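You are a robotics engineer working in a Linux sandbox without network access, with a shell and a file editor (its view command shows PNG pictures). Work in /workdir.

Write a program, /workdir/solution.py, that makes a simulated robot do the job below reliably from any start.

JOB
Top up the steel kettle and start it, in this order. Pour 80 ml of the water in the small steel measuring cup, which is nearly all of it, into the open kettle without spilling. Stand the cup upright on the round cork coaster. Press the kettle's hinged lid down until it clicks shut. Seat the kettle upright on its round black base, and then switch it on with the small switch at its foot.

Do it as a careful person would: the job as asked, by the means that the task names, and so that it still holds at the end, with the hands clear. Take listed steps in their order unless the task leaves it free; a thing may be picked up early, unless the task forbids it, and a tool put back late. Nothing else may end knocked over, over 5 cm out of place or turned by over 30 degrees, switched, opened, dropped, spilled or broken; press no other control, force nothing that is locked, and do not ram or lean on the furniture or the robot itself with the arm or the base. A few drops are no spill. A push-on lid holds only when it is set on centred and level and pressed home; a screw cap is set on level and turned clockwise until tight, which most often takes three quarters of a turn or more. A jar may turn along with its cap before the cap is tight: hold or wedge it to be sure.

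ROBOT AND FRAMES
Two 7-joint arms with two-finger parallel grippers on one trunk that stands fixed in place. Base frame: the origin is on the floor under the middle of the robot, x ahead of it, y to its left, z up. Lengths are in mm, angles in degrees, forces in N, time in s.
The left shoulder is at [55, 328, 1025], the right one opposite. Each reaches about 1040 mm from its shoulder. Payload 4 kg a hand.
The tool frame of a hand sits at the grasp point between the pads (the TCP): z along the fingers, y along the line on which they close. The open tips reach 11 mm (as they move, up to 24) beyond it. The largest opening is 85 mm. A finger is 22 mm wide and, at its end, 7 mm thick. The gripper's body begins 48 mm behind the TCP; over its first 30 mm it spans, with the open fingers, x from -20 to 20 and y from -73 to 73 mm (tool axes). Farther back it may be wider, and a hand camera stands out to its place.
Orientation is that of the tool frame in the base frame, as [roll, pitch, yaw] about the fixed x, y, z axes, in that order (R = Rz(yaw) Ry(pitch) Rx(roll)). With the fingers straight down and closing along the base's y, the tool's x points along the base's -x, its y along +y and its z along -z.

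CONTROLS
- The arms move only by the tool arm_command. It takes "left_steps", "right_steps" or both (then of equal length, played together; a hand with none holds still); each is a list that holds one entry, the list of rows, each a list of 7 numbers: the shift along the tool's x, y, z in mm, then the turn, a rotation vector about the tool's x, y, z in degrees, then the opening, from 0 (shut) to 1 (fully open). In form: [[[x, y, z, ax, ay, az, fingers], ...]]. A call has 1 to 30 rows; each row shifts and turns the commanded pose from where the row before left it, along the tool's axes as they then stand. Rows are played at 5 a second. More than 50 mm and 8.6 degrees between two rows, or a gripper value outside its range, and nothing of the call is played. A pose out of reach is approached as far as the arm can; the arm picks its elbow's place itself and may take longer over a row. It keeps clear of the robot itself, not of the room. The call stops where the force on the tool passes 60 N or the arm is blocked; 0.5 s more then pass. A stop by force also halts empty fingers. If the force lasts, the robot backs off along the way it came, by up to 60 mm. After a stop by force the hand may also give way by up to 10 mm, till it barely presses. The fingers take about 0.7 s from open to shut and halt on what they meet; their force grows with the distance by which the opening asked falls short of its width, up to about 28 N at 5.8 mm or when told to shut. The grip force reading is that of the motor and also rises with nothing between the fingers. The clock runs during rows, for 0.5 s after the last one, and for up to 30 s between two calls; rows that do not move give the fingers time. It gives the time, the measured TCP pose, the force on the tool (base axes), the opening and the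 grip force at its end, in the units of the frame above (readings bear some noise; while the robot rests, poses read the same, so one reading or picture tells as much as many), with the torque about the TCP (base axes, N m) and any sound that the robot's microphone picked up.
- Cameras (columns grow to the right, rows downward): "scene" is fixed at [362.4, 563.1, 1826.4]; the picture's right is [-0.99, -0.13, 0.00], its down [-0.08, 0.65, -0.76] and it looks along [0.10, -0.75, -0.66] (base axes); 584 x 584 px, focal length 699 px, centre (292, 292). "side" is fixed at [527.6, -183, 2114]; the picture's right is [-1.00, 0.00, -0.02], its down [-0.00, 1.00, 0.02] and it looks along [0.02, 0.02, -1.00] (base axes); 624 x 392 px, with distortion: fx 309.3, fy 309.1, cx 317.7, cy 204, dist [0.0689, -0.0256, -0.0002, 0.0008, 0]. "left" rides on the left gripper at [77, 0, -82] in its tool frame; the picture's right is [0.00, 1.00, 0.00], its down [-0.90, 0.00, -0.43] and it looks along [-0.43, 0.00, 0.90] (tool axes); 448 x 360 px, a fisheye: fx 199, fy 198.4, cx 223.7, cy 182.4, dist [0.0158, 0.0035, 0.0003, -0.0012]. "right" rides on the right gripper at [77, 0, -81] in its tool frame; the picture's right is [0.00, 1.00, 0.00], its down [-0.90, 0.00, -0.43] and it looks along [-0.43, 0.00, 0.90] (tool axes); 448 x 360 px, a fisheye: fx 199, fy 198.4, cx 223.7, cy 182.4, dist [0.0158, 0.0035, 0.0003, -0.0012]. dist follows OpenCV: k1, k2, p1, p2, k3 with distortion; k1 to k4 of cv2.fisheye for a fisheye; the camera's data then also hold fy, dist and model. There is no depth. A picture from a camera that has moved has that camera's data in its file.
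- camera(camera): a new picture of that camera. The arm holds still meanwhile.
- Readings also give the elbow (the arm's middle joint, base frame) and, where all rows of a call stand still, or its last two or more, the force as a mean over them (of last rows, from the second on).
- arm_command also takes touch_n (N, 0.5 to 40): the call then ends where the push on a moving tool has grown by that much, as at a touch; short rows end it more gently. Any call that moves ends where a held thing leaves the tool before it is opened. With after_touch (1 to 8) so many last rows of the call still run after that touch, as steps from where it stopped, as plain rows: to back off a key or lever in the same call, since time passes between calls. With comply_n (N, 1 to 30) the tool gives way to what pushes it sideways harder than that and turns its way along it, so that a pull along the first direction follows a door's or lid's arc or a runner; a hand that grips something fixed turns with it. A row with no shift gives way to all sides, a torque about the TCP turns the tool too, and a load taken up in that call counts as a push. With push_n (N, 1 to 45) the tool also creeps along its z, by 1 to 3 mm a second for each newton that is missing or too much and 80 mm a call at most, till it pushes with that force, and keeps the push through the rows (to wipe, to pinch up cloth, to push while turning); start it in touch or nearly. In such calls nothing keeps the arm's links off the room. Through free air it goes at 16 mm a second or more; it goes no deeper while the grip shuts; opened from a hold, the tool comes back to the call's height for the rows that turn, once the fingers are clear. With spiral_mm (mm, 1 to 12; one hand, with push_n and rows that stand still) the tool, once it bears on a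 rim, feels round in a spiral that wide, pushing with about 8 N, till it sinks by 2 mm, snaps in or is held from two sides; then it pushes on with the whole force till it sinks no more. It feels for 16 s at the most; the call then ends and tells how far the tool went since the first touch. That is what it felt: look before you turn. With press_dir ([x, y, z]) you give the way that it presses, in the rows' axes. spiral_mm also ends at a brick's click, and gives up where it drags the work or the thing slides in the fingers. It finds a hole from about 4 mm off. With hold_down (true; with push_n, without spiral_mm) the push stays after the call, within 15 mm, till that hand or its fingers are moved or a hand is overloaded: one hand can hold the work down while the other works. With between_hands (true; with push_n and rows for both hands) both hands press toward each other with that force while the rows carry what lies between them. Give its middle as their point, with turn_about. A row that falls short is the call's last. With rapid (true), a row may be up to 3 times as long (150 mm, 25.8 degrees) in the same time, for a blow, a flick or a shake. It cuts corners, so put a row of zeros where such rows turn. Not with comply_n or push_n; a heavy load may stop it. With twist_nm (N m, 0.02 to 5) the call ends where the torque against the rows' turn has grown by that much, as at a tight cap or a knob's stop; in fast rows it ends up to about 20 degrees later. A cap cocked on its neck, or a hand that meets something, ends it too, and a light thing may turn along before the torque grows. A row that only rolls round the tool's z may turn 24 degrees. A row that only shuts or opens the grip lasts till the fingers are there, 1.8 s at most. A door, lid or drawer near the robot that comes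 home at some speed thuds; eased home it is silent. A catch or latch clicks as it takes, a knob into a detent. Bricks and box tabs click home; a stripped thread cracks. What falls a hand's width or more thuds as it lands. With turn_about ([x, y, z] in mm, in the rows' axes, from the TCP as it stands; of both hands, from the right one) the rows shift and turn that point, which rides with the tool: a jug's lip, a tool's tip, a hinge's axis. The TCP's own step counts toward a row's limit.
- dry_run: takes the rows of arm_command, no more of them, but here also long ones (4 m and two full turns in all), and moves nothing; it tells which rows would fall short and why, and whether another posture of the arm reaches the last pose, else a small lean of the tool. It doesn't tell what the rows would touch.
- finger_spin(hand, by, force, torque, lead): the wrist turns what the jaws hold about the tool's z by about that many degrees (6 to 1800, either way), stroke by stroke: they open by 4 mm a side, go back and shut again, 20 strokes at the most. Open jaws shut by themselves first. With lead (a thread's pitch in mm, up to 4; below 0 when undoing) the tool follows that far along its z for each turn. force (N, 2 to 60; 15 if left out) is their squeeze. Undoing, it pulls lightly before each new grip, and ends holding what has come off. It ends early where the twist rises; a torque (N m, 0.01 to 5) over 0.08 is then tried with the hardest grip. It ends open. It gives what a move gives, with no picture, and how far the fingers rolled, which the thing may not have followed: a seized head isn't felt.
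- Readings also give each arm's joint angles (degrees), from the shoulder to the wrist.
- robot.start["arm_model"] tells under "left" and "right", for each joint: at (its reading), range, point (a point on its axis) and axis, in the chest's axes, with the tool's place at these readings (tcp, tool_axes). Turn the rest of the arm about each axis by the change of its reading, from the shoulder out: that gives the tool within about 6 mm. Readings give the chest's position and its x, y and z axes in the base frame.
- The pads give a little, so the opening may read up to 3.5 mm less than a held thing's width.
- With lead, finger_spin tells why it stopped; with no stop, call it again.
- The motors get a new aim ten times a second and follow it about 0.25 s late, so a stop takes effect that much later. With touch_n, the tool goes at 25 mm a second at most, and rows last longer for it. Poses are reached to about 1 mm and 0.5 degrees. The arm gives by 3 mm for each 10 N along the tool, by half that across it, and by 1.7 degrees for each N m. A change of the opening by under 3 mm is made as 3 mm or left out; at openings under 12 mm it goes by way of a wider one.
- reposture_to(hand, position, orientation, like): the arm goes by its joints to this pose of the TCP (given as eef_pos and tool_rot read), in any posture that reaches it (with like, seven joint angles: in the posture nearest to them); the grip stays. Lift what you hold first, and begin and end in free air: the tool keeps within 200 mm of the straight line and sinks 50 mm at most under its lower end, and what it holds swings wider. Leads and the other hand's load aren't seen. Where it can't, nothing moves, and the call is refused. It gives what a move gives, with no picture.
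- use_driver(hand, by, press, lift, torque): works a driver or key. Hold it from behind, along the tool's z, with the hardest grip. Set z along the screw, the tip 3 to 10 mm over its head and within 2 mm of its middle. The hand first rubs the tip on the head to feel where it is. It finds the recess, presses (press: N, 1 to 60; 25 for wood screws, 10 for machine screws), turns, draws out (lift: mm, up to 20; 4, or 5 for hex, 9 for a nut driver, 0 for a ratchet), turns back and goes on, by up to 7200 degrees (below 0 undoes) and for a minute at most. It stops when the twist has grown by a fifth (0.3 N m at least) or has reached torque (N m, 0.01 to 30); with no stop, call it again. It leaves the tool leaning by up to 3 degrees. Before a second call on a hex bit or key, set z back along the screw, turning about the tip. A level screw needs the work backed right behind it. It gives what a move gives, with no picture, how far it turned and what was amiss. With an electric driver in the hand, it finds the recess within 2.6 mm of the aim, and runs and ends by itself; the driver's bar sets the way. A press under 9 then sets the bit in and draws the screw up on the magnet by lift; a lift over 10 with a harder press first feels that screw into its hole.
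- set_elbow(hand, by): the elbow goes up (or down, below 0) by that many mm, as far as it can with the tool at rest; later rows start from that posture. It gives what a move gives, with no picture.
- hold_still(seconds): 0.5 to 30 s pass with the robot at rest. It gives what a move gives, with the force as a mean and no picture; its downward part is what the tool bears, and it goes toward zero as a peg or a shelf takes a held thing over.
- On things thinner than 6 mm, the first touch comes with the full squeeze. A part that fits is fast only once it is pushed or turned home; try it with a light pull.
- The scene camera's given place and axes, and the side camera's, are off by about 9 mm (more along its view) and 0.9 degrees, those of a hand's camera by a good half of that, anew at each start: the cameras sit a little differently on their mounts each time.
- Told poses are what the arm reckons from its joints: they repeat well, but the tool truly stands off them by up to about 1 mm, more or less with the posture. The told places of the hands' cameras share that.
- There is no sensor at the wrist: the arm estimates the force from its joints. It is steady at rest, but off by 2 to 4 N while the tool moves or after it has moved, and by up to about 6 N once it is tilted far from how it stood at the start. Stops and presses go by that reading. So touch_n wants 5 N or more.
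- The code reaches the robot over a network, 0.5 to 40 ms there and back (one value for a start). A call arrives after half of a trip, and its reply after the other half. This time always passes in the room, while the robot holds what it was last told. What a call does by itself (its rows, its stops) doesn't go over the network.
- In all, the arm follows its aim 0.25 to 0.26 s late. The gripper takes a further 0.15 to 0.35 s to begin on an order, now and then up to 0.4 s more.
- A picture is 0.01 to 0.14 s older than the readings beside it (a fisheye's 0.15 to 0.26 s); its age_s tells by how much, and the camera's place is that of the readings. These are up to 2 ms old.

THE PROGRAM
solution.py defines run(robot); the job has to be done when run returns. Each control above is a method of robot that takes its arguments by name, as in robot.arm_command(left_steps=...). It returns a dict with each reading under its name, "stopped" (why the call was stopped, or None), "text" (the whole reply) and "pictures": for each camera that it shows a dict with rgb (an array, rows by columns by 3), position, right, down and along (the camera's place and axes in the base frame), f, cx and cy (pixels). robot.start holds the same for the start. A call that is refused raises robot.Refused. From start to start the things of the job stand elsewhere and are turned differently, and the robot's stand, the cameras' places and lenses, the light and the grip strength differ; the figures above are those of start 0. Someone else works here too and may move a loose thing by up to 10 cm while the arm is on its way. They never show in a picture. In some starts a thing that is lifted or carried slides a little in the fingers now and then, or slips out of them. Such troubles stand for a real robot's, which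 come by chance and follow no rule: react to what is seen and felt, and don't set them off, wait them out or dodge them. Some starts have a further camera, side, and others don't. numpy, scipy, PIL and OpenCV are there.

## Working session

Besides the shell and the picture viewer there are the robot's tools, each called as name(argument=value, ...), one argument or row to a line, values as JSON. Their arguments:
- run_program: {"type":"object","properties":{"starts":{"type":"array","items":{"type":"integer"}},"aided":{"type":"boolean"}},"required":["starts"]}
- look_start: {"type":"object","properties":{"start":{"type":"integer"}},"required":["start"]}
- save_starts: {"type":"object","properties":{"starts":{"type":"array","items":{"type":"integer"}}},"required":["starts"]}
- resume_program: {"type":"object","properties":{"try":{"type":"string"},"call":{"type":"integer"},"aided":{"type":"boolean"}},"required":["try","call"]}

Start 0 reads:
time_s: 0.0
left_eef_pos: [373.9, 335.1, 1129.3]
left_tool_rot: [180.0, 0.1, -180.0]
left_wrist_force: [0.0, 0.0, 0.0]
left_ft_torque: [0.0, 0.0, 0.0]
left_grip_width: 85.3
left_finger_force: 0.0
left_joint angles: [-107.5, -17.4, -80.6, 89.8, -17.2, 92.9, -153.5]
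left_elbow: [89.9, 200.9, 1424.1]
right_eef_pos: [373.6, -335.7, 1129.3]
right_tool_rot: [180.0, 0.0, 179.9]
right_wrist_force: [0.0, 0.0, 0.0]
right_ft_torque: [0.0, 0.0, 0.0]
right_grip_width: 85.3
right_finger_force: 0.2
right_joint angles: [80.7, -7.4, 74.2, 92.9, 7.1, 89.1, 173.2]
right_elbow: [62.1, -378.9, 1443.1]
chest position: [0.0, 0.1, 1024.9]
chest axes: [[1.0, 0.0, 0.0], [0.0, 1.0, 0.0], [0.0, 0.0, 1.0]]
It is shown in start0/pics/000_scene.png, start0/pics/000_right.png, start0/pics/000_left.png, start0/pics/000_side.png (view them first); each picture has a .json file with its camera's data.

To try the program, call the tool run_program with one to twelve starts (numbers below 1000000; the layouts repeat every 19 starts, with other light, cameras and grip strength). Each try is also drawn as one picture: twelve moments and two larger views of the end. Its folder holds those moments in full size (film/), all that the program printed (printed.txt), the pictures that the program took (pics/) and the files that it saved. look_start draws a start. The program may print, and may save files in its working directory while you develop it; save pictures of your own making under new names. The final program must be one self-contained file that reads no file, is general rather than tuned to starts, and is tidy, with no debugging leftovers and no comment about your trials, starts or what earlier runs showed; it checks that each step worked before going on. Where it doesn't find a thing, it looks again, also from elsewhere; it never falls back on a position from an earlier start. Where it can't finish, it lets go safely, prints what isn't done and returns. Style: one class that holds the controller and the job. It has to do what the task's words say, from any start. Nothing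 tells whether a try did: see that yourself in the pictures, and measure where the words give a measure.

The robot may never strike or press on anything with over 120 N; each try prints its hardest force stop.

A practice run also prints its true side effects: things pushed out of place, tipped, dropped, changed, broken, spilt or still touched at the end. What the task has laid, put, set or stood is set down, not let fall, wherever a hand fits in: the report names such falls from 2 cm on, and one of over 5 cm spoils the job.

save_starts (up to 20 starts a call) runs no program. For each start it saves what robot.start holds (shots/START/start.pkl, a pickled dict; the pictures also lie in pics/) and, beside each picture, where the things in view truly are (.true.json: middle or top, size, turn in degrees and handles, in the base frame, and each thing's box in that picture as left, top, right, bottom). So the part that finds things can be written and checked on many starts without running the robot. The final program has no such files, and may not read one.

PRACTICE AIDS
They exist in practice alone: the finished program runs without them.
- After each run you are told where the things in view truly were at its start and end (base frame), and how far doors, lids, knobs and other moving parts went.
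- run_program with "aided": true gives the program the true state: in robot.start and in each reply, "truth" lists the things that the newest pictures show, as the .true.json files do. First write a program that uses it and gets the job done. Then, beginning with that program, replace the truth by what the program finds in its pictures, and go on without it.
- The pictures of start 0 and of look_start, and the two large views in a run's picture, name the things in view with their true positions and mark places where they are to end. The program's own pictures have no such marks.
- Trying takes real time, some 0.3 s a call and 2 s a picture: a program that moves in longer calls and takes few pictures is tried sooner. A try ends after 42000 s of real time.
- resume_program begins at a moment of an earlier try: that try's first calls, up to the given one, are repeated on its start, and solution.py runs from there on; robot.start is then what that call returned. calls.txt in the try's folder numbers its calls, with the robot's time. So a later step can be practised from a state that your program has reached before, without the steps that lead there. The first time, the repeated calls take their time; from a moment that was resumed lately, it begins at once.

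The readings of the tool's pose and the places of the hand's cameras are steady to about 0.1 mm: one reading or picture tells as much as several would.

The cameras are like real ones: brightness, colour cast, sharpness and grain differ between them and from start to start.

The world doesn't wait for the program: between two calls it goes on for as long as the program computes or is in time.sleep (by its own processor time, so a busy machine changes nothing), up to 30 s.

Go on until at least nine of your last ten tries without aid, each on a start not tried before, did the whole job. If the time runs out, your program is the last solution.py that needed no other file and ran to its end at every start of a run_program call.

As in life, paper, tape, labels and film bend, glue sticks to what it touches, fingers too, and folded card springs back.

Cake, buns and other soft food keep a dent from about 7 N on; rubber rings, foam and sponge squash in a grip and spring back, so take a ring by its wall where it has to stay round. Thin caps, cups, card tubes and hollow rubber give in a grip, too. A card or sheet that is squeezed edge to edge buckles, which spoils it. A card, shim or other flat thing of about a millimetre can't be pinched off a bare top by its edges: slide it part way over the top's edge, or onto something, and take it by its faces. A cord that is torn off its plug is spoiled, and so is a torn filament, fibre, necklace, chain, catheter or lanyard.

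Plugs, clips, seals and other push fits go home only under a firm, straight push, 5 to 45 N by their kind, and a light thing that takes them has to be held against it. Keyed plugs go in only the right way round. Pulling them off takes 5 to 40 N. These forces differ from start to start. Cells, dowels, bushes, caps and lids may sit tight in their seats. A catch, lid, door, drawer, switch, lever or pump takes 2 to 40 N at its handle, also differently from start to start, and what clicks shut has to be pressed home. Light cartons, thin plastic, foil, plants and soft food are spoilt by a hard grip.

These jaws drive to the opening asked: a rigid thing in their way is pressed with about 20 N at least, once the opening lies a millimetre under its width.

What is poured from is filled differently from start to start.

```bash
cd /workdir; ls -laR . | head -50; cat start0/pics/*.json; nproc; free -g; python3 -c "import cv2, scipy, numpy; print(cv2.__version__, scipy.__version__, numpy.__version__)"; python3 --version; pip list 2>/dev/null
```

```text
.:
total 16
drwxr-xr-x  4 agent agent 4096 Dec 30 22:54 .
drwxr-xr-x 22 root  root  4096 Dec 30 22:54 ..
drwxr-xr-x  2 agent agent 4096 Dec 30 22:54 pics
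drwxr-xr-x  3 agent agent 4096 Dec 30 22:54 start0

./pics:
total 8
drwxr-xr-x 2 agent agent 4096 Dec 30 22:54 .
drwxr-xr-x 4 agent agent 4096 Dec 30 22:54 ..

./start0:
total 12
drwxr-xr-x 3 agent agent 4096 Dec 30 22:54 .
drwxr-xr-x 4 agent agent 4096 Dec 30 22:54 ..
drwxr-xr-x 2 agent agent 4096 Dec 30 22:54 pics

./start0/pics:
total 1428
drwxr-xr-x 2 agent agent   4096 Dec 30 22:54 .
drwxr-xr-x 3 agent agent   4096 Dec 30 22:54 ..
-rw-r--r-- 1 agent agent    268 Jan  1  1970 000_left.json
-rw-r--r-- 1 agent agent 263027 Jan  1  1970 000_left.png
-rw-r--r-- 1 agent agent    270 Jan  1  1970 000_right.json
-rw-r--r-- 1 agent agent 234443 Jan  1  1970 000_right.png
-rw-r--r-- 1 agent agent    196 Jan  1  1970 000_scene.json
-rw-r--r-- 1 agent agent 581654 Jan  1  1970 000_scene.png
-rw-r--r-- 1 agent agent    273 Jan  1  1970 000_side.json
-rw-r--r-- 1 agent agent 345077 Jan  1  1970 000_side.png
{"position": [296.7, 334.7, 1211.4], "right": [0.0008, 1.0, 0.0015], "down": [0.9027, -0.0014, 0.4302], "along": [0.4302, 0.001, -0.9027], "f": 199.0, "cx": 223.7, "cy": 182.4, "fy": 198.4, "dist": [0.0158, 0.0035, 0.0003, -0.0012], "model": "fisheye", "age_s": 0.202}{"position": [296.5, -335.7, 1210.5], "right": [0.0012, 1.0, 0.0021], "down": [0.9031, -0.0021, 0.4294], "along": [0.4294, 0.0014, -0.9031], "f": 199.0, "cx": 223.7, "cy": 182.4, "fy": 198.4, "dist": [0.0158, 0.0035, 0.0003, -0.0012], "model": "fisheye", "age_s": 0.192}{"position": [362.4, 563.1, 1826.4], "right": [-0.9917, -0.1284, 0.0], "down": [-0.0841, 0.6498, -0.7554], "along": [0.097, -0.7492, -0.6552], "f": 698.6, "cx": 292.0, "cy": 292.0, "age_s": 0.045}{"position": [527.6, -183.0, 2114.0], "right": [-0.9997, 0.0, -0.024], "down": [-0.0004, 0.9998, 0.0187], "along": [0.024, 0.0187, -0.9995], "f": 309.3, "cx":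 317.7, "cy": 204.0, "fy": 309.1, "dist": [0.0689, -0.0256, -0.0002, 0.0008, 0], "model": "radial", "age_s": 0.039}2
               total        used        free      shared  buff/cache   available
Mem:               3           0           3           0           0           3
Swap:              0           0           0
4.12.0 1.16.1 2.3.5
Python 3.13.15
```

View /workdir/start0/pics/000_scene.png

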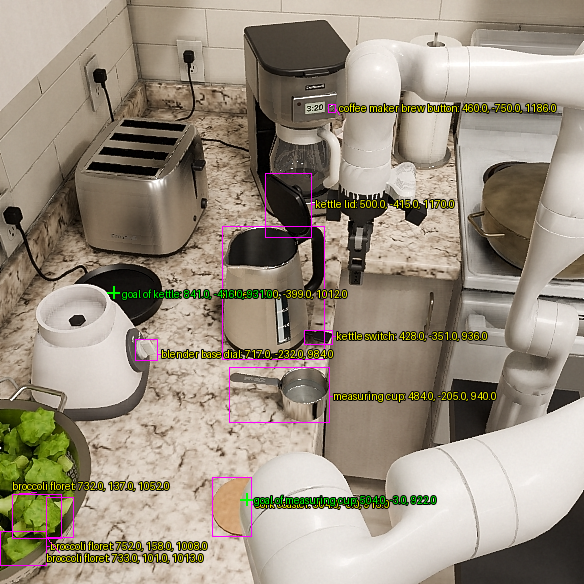

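View /workdir/start0/pics/000_right.png

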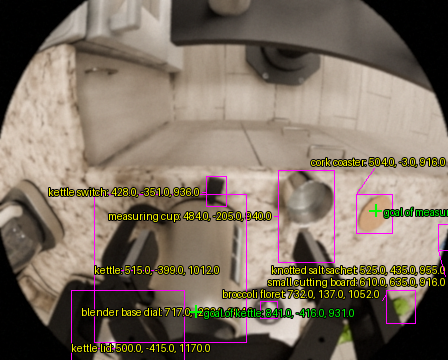

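View /workdir/start0/pics/000_left.png

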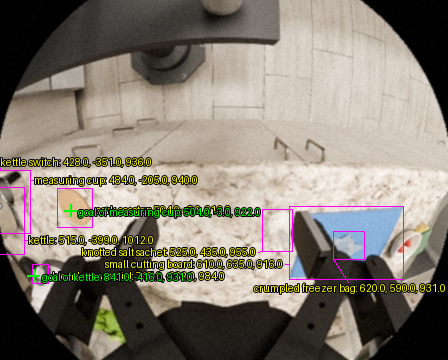

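View /workdir/start0/pics/000_side.png

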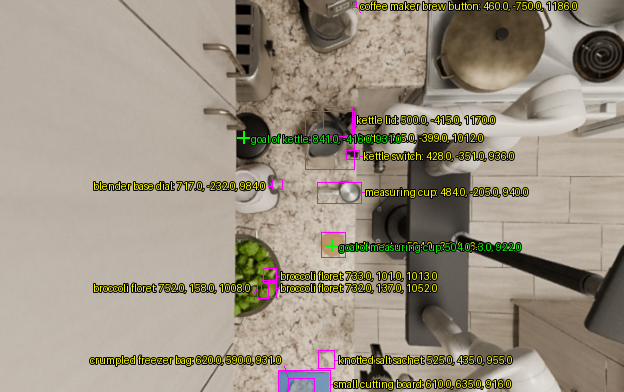

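save_starts(
  starts=[0,1,2,3,4,5,6,7,8,9,10,11,12,13,14,15,16,17,18],
)

```text
shots/0: start.pkl, pics/000_scene.true.json, pics/000_right.true.json, pics/000_left.true.json, pics/000_side.true.json
shots/1: start.pkl, pics/000_scene.true.json, pics/000_right.true.json, pics/000_left.true.json, pics/000_side.true.json
shots/2: start.pkl, pics/000_scene.true.json, pics/000_right.true.json, pics/000_left.true.json, pics/000_side.true.json
shots/3: start.pkl, pics/000_scene.true.json, pics/000_right.true.json, pics/000_left.true.json, pics/000_side.true.json
shots/4: start.pkl, pics/000_scene.true.json, pics/000_right.true.json, pics/000_left.true.json, pics/000_side.true.json
shots/5: start.pkl, pics/000_scene.true.json, pics/000_right.true.json, pics/000_left.true.json, pics/000_side.true.json
shots/6: start.pkl, pics/000_scene.true.json, pics/000_right.true.json, pics/000_left.true.json, pics/000_side.true.json
shots/7: start.pkl, pics/000_scene.true.json, pics/000_right.true.json, pics/000_left.true.json, pics/000_side.true.json
shots/8: start.pkl, pics/000_scene.true.json, pics/000_right.true.json, pics/000_left.true.json, pics/000_side.true.json
shots/9: start.pkl, pics/000_scene.true.json, pics/000_right.true.json, pics/000_left.true.json, pics/000_side.true.json
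shots/10: start.pkl, pics/000_scene.true.json, pics/000_right.true.json, pics/000_left.true.json, pics/000_side.true.json
shots/11: start.pkl, pics/000_scene.true.json, pics/000_right.true.json, pics/000_left.true.json, pics/000_side.true.json
shots/12: start.pkl, pics/000_scene.true.json, pics/000_right.true.json, pics/000_left.true.json, pics/000_side.true.json
shots/13: start.pkl, pics/000_scene.true.json, pics/000_right.true.json, pics/000_left.true.json, pics/000_side.true.json
shots/14: start.pkl, pics/000_scene.true.json, pics/000_right.true.json, pics/000_left.true.json, pics/000_side.true.json
shots/15: start.pkl, pics/000_scene.true.json, pics/000_right.true.json, pics/000_left.true.json, pics/000_side.true.json
shots/16: start.pkl, pics/000_scene.true.json, pics/000_right.true.json, pics/000_left.true.json, pics/000_side.true.json
shots/17: start.pkl, pics/000_scene.true.json, pics/000_right.true.json, pics/000_left.true.json, pics/000_side.true.json
shots/18: start.pkl, pics/000_scene.true.json, pics/000_right.true.json, pics/000_left.true.json, pics/000_side.true.json
```

```bash
cd /workdir; ls shots/0 shots/0/pics; cat shots/0/pics/000_scene.true.json; echo; python3 -c "
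import pickle
d=pickle.load(open('shots/0/start.pkl','rb'))
for k,v in d.items():
    if k=='pictures':
        for c,p in v.items():
            print(c,{a:(b if a!='rgb' else b.shape) for a,b in p.items()})
    else: print(k,repr(v))
"
```

```text
shots/0:
pics
start.pkl

shots/0/pics:
000_left.json
000_left.png
000_left.true.json
000_right.json
000_right.png
000_right.true.json
000_scene.json
000_scene.png
000_scene.true.json
000_side.json
000_side.png
000_side.true.json
{"time_s": 0.0, "things": [{"name": "measuring cup", "centre": [484.0, -205.0, 940.0], "size": [165.0, 78.0, 52.0], "yaw": -1.0, "tilt": 0, "foot_top_z": [914.0, 966.0], "handles": [[533.0, -206.0, 964.0]], "box": [229, 367, 329, 422]}, {"name": "kettle", "centre": [515.0, -399.0, 1012.0], "size": [219.0, 156.0, 196.0], "yaw": -133.0, "tilt": 0, "foot_top_z": [914.0, 1110.0], "handles": [[451.0, -467.0, 1027.0]], "box": [222, 226, 324, 359]}, {"name": "cork coaster", "centre": [504.0, -3.0, 916.0], "size": [96.0, 96.0, 5.0], "yaw": 170.0, "tilt": 0, "foot_top_z": [914.0, 919.0], "box": [212, 477, 251, 536]}, {"name": "kettle lid", "centre": [500.0, -415.0, 1170.0], "handles": [[485.0, -430.0, 1190.0]], "moves": "turns", "axis": [0.73, -0.68, 0.0], "pivot": [494.0, -421.0, 1113.0], "now": 81.9, "shut_open": [0.0, 82.0], "box": [265, 173, 311, 237]}, {"name": "kettle base", "top": [841.0, -416.0, 931.0], "size": [20.0, 20.0], "yaw": 180.0}, {"name": "kettle switch", "centre": [428.0, -351.0, 936.0], "handles": [[423.0, -349.0, 940.0]], "moves": "turns", "axis": [-0.23, -0.97, 0.0], "pivot": [466.0, -359.0, 936.0], "now": -0.0, "shut_open": [0.0, 14.0], "box": [304, 330, 332, 344]}, {"name": "knotted salt sachet", "centre": [525.0, 435.0, 955.0], "size": [65.0, 55.0, 82.0], "yaw": 180.0, "tilt": 0, "foot_top_z":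 [914.0, 996.0]}, {"name": "blender base dial", "centre": [717.0, -232.0, 984.0], "handles": [[709.0, -234.0, 986.0]], "moves": "turns", "axis": [0.95, 0.17, -0.28], "pivot": [726.0, -231.0, 981.0], "now": 0.0, "shut_open": [0.0, 140.0], "box": [135, 339, 157, 360]}, {"name": "crumpled freezer bag", "centre": [620.0, 590.0, 931.0], "size": [120.0, 150.0, 25.0], "yaw": 180.0, "tilt": 0, "foot_top_z": [919.0, 944.0]}, {"name": "broccoli floret", "centre": [732.0, 137.0, 1052.0], "size": [57.0, 52.0, 55.0], "yaw": -104.0, "tilt": 61, "foot_top_z": [1006.0, 1099.0], "box": [12, 494, 61, 538]}, {"name": "coffee maker brew button", "centre": [460.0, -750.0, 1186.0], "handles": [[459.0, -746.0, 1186.0]], "moves": "slides", "axis": [0.37, -0.93, 0.0], "now": -0.0, "shut_open": [0.0, 3.0], "box": [328, 104, 335, 112]}, {"name": "broccoli floret", "centre": [752.0, 158.0, 1008.0], "size": [57.0, 52.0, 55.0], "yaw": -107.0, "tilt": 34, "foot_top_z": [968.0, 1048.0], "box": [0, 531, 46, 565]}, {"name": "small cutting board", "centre": [610.0, 635.0, 916.0], "size": [200.0, 280.0, 5.0], "yaw": -180.0, "tilt": 0, "foot_top_z": [914.0, 919.0]}, {"name": "broccoli floret", "centre": [733.0, 101.0, 1013.0], "size": [57.0, 52.0, 55.0], "yaw": -31.0, "tilt": 73, "foot_top_z": [973.0, 1053.0], "box": [46, 497, 73, 537]}]}
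stopped None
text 'time_s: 0.0\nleft_eef_pos: [373.9, 335.1, 1129.3]\nleft_tool_rot: [180.0, 0.1, -180.0]\nleft_wrist_force: [0.0, 0.0, 0.0]\nleft_ft_torque: [0.0, 0.0, 0.0]\nleft_grip_width: 85.3\nleft_finger_force: 0.0\nleft_joint angles: [-107.5, -17.4, -80.6, 89.8, -17.2, 92.9, -153.5]\nleft_elbow: [89.9, 200.9, 1424.1]\nright_eef_pos: [373.6, -335.7, 1129.3]\nright_tool_rot: [180.0, 0.0, 179.9]\nright_wrist_force: [0.0, 0.0, 0.0]\nright_ft_torque: [0.0, 0.0, 0.0]\nright_grip_width: 85.3\nright_finger_force: 0.2\nright_joint angles: [80.7, -7.4, 74.2, 92.9, 7.1, 89.1, 173.2]\nright_elbow: [62.1, -378.9, 1443.1]\nchest position: [0.0, 0.1, 1024.9]\nchest axes: [[1.0, 0.0, 0.0], [0.0, 1.0, 0.0], [0.0, 0.0, 1.0]]'
time_s 0.0
left_eef_pos [373.9, 335.1, 1129.3]
left_tool_rot [180.0, 0.1, -180.0]
left_wrist_force [0.0, 0.0, 0.0]
left_ft_torque [0.0, 0.0, 0.0]
left_grip_width 85.3
left_finger_force 0.0
left_joint angles [-107.5, -17.4, -80.6, 89.8, -17.2, 92.9, -153.5]
left_elbow [89.9, 200.9, 1424.1]
right_eef_pos [373.6, -335.7, 1129.3]
right_tool_rot [180.0, 0.0, 179.9]
right_wrist_force [0.0, 0.0, 0.0]
right_ft_torque [0.0, 0.0, 0.0]
right_grip_width 85.3
right_finger_force 0.2
right_joint angles [80.7, -7.4, 74.2, 92.9, 7.1, 89.1, 173.2]
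right_elbow [62.1, -378.9, 1443.1]
chest position [0.0, 0.1, 1024.9]
chest axes [[1.0, 0.0, 0.0], [0.0, 1.0, 0.0], [0.0, 0.0, 1.0]]
scene {'position': array([ 362.4,  563.1, 1826.4]), 'right': array([-0.9917, -0.1284,  0.    ]), 'down': array([-0.0841,  0.6498, -0.7554]), 'along': array([ 0.097 , -0.7492, -0.6552]), 'f': 698.6, 'cx': 292.0, 'cy': 292.0, 'age_s': 0.045, 'rgb': (584, 584, 3)}
right {'position': array([ 296.5, -335.7, 1210.5]), 'right': array([0.0012, 1.    , 0.0021]), 'down': array([ 0.9031, -0.0021,  0.4294]), 'along': array([ 0.4294,  0.0014, -0.9031]), 'f': 199.0, 'cx': 223.7, 'cy': 182.4, 'fy': 198.4, 'dist': array([ 0.0158,  0.0035,  0.0003, -0.0012]), 'model': 'fisheye', 'age_s': 0.192, 'rgb': (360, 448, 3)}
left {'position': array([ 296.7,  334.7, 1211.4]), 'right': array([8.0e-04, 1.0e+00, 1.5e-03]), 'down': array([ 0.9027, -0.0014,  0.4302]), 'along': array([ 0.4302,  0.001 , -0.9027]), 'f': 199.0, 'cx': 223.7, 'cy': 182.4, 'fy': 198.4, 'dist': array([ 0.0158,  0.0035,  0.0003, -0.0012]), 'model': 'fisheye', 'age_s': 0.202, 'rgb': (360, 448, 3)}
side {'position': array([ 527.6, -183. , 2114. ]), 'right': array([-0.9997,  0.    , -0.024 ]), 'down': array([-4.000e-04,  9.998e-01,  1.870e-02]), 'along': array([ 0.024 ,  0.0187, -0.9995]), 'f': 309.3, 'cx': 317.7, 'cy': 204.0, 'fy': 309.1, 'dist': array([ 0.0689, -0.0256, -0.0002,  0.0008,  0.    ]), 'model': 'radial', 'age_s': 0.039, 'rgb': (392, 624, 3)}
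arm_model {'left': {'at': [-107.53, -17.41, -80.59, 89.83, -17.23, 92.9, -153.48], 'range': [[-175.0, 175.0], [-126.0, 126.0], [-175.0, 175.0], [2.0, 145.0], [-175.0, 175.0], [-117.0, 117.0], [-175.0, 175.0]], 'point': [[60.0, 330.0, -128.4], [54.9, 328.4, 0.0], [67.8, 266.4, 200.7], [89.5, 201.0, 399.6], [278.6, 288.4, 408.5], [373.4, 335.4, 414.0], [373.7, 335.2, 246.5]], 'axis': [[0.0, 0.0, -1.0], [-0.9535, -0.3013, 0.0], [0.0901, -0.2853, 0.9542], [-0.4395, 0.8484, 0.2951], [0.894, 0.4452, 0.0517], [-0.4457, 0.8952, -0.0008], [0.0014, -0.0002, -1.0]], 'slides': [False, False, False, False, False, False, False], 'tcp': [373.9, 335.2, 104.5], 'tool_axes': [[-1.0, 0.0009, -0.0014], [0.0009, 1.0, -0.0002], [0.0014, -0.0002, -1.0]]}, 'right': {'at': [80.68, -7.42, 74.21, 92.9, 7.11, 89.12, 173.21], 'range': [[-175.0, 175.0], [-126.0, 126.0], [-175.0, 175.0], [2.0, 145.0], [-175.0, 175.0], [-117.0, 117.0], [-175.0, 175.0]], 'point': [[60.0, -330.0, -128.4], [65.3, -330.9, 0.0], [67.2, -358.7, 208.6], [62.1, -379.3, 418.0], [268.3, -348.6, 415.7], [373.5, -336.1, 414.1], [373.5, -335.8, 246.6]], 'axis': [[0.0, 0.0, 1.0], [-0.9868, 0.1619, 0.0], [0.0209, 0.1275, -0.9916], [-0.114, 0.9857, 0.1243], [-0.993, -0.1168, 0.0151], [-0.1168, 0.9932, 0.0006], [-0.0003, -0.0006, 1.0]], 'slides': [False, False, False, False, False, False, False], 'tcp': [373.6, -335.7, 104.6], 'tool_axes': [[-1.0, 0.0014, -0.0003], [0.0014, 1.0, 0.0006], [0.0003, 0.0006, -1.0]]}}
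```

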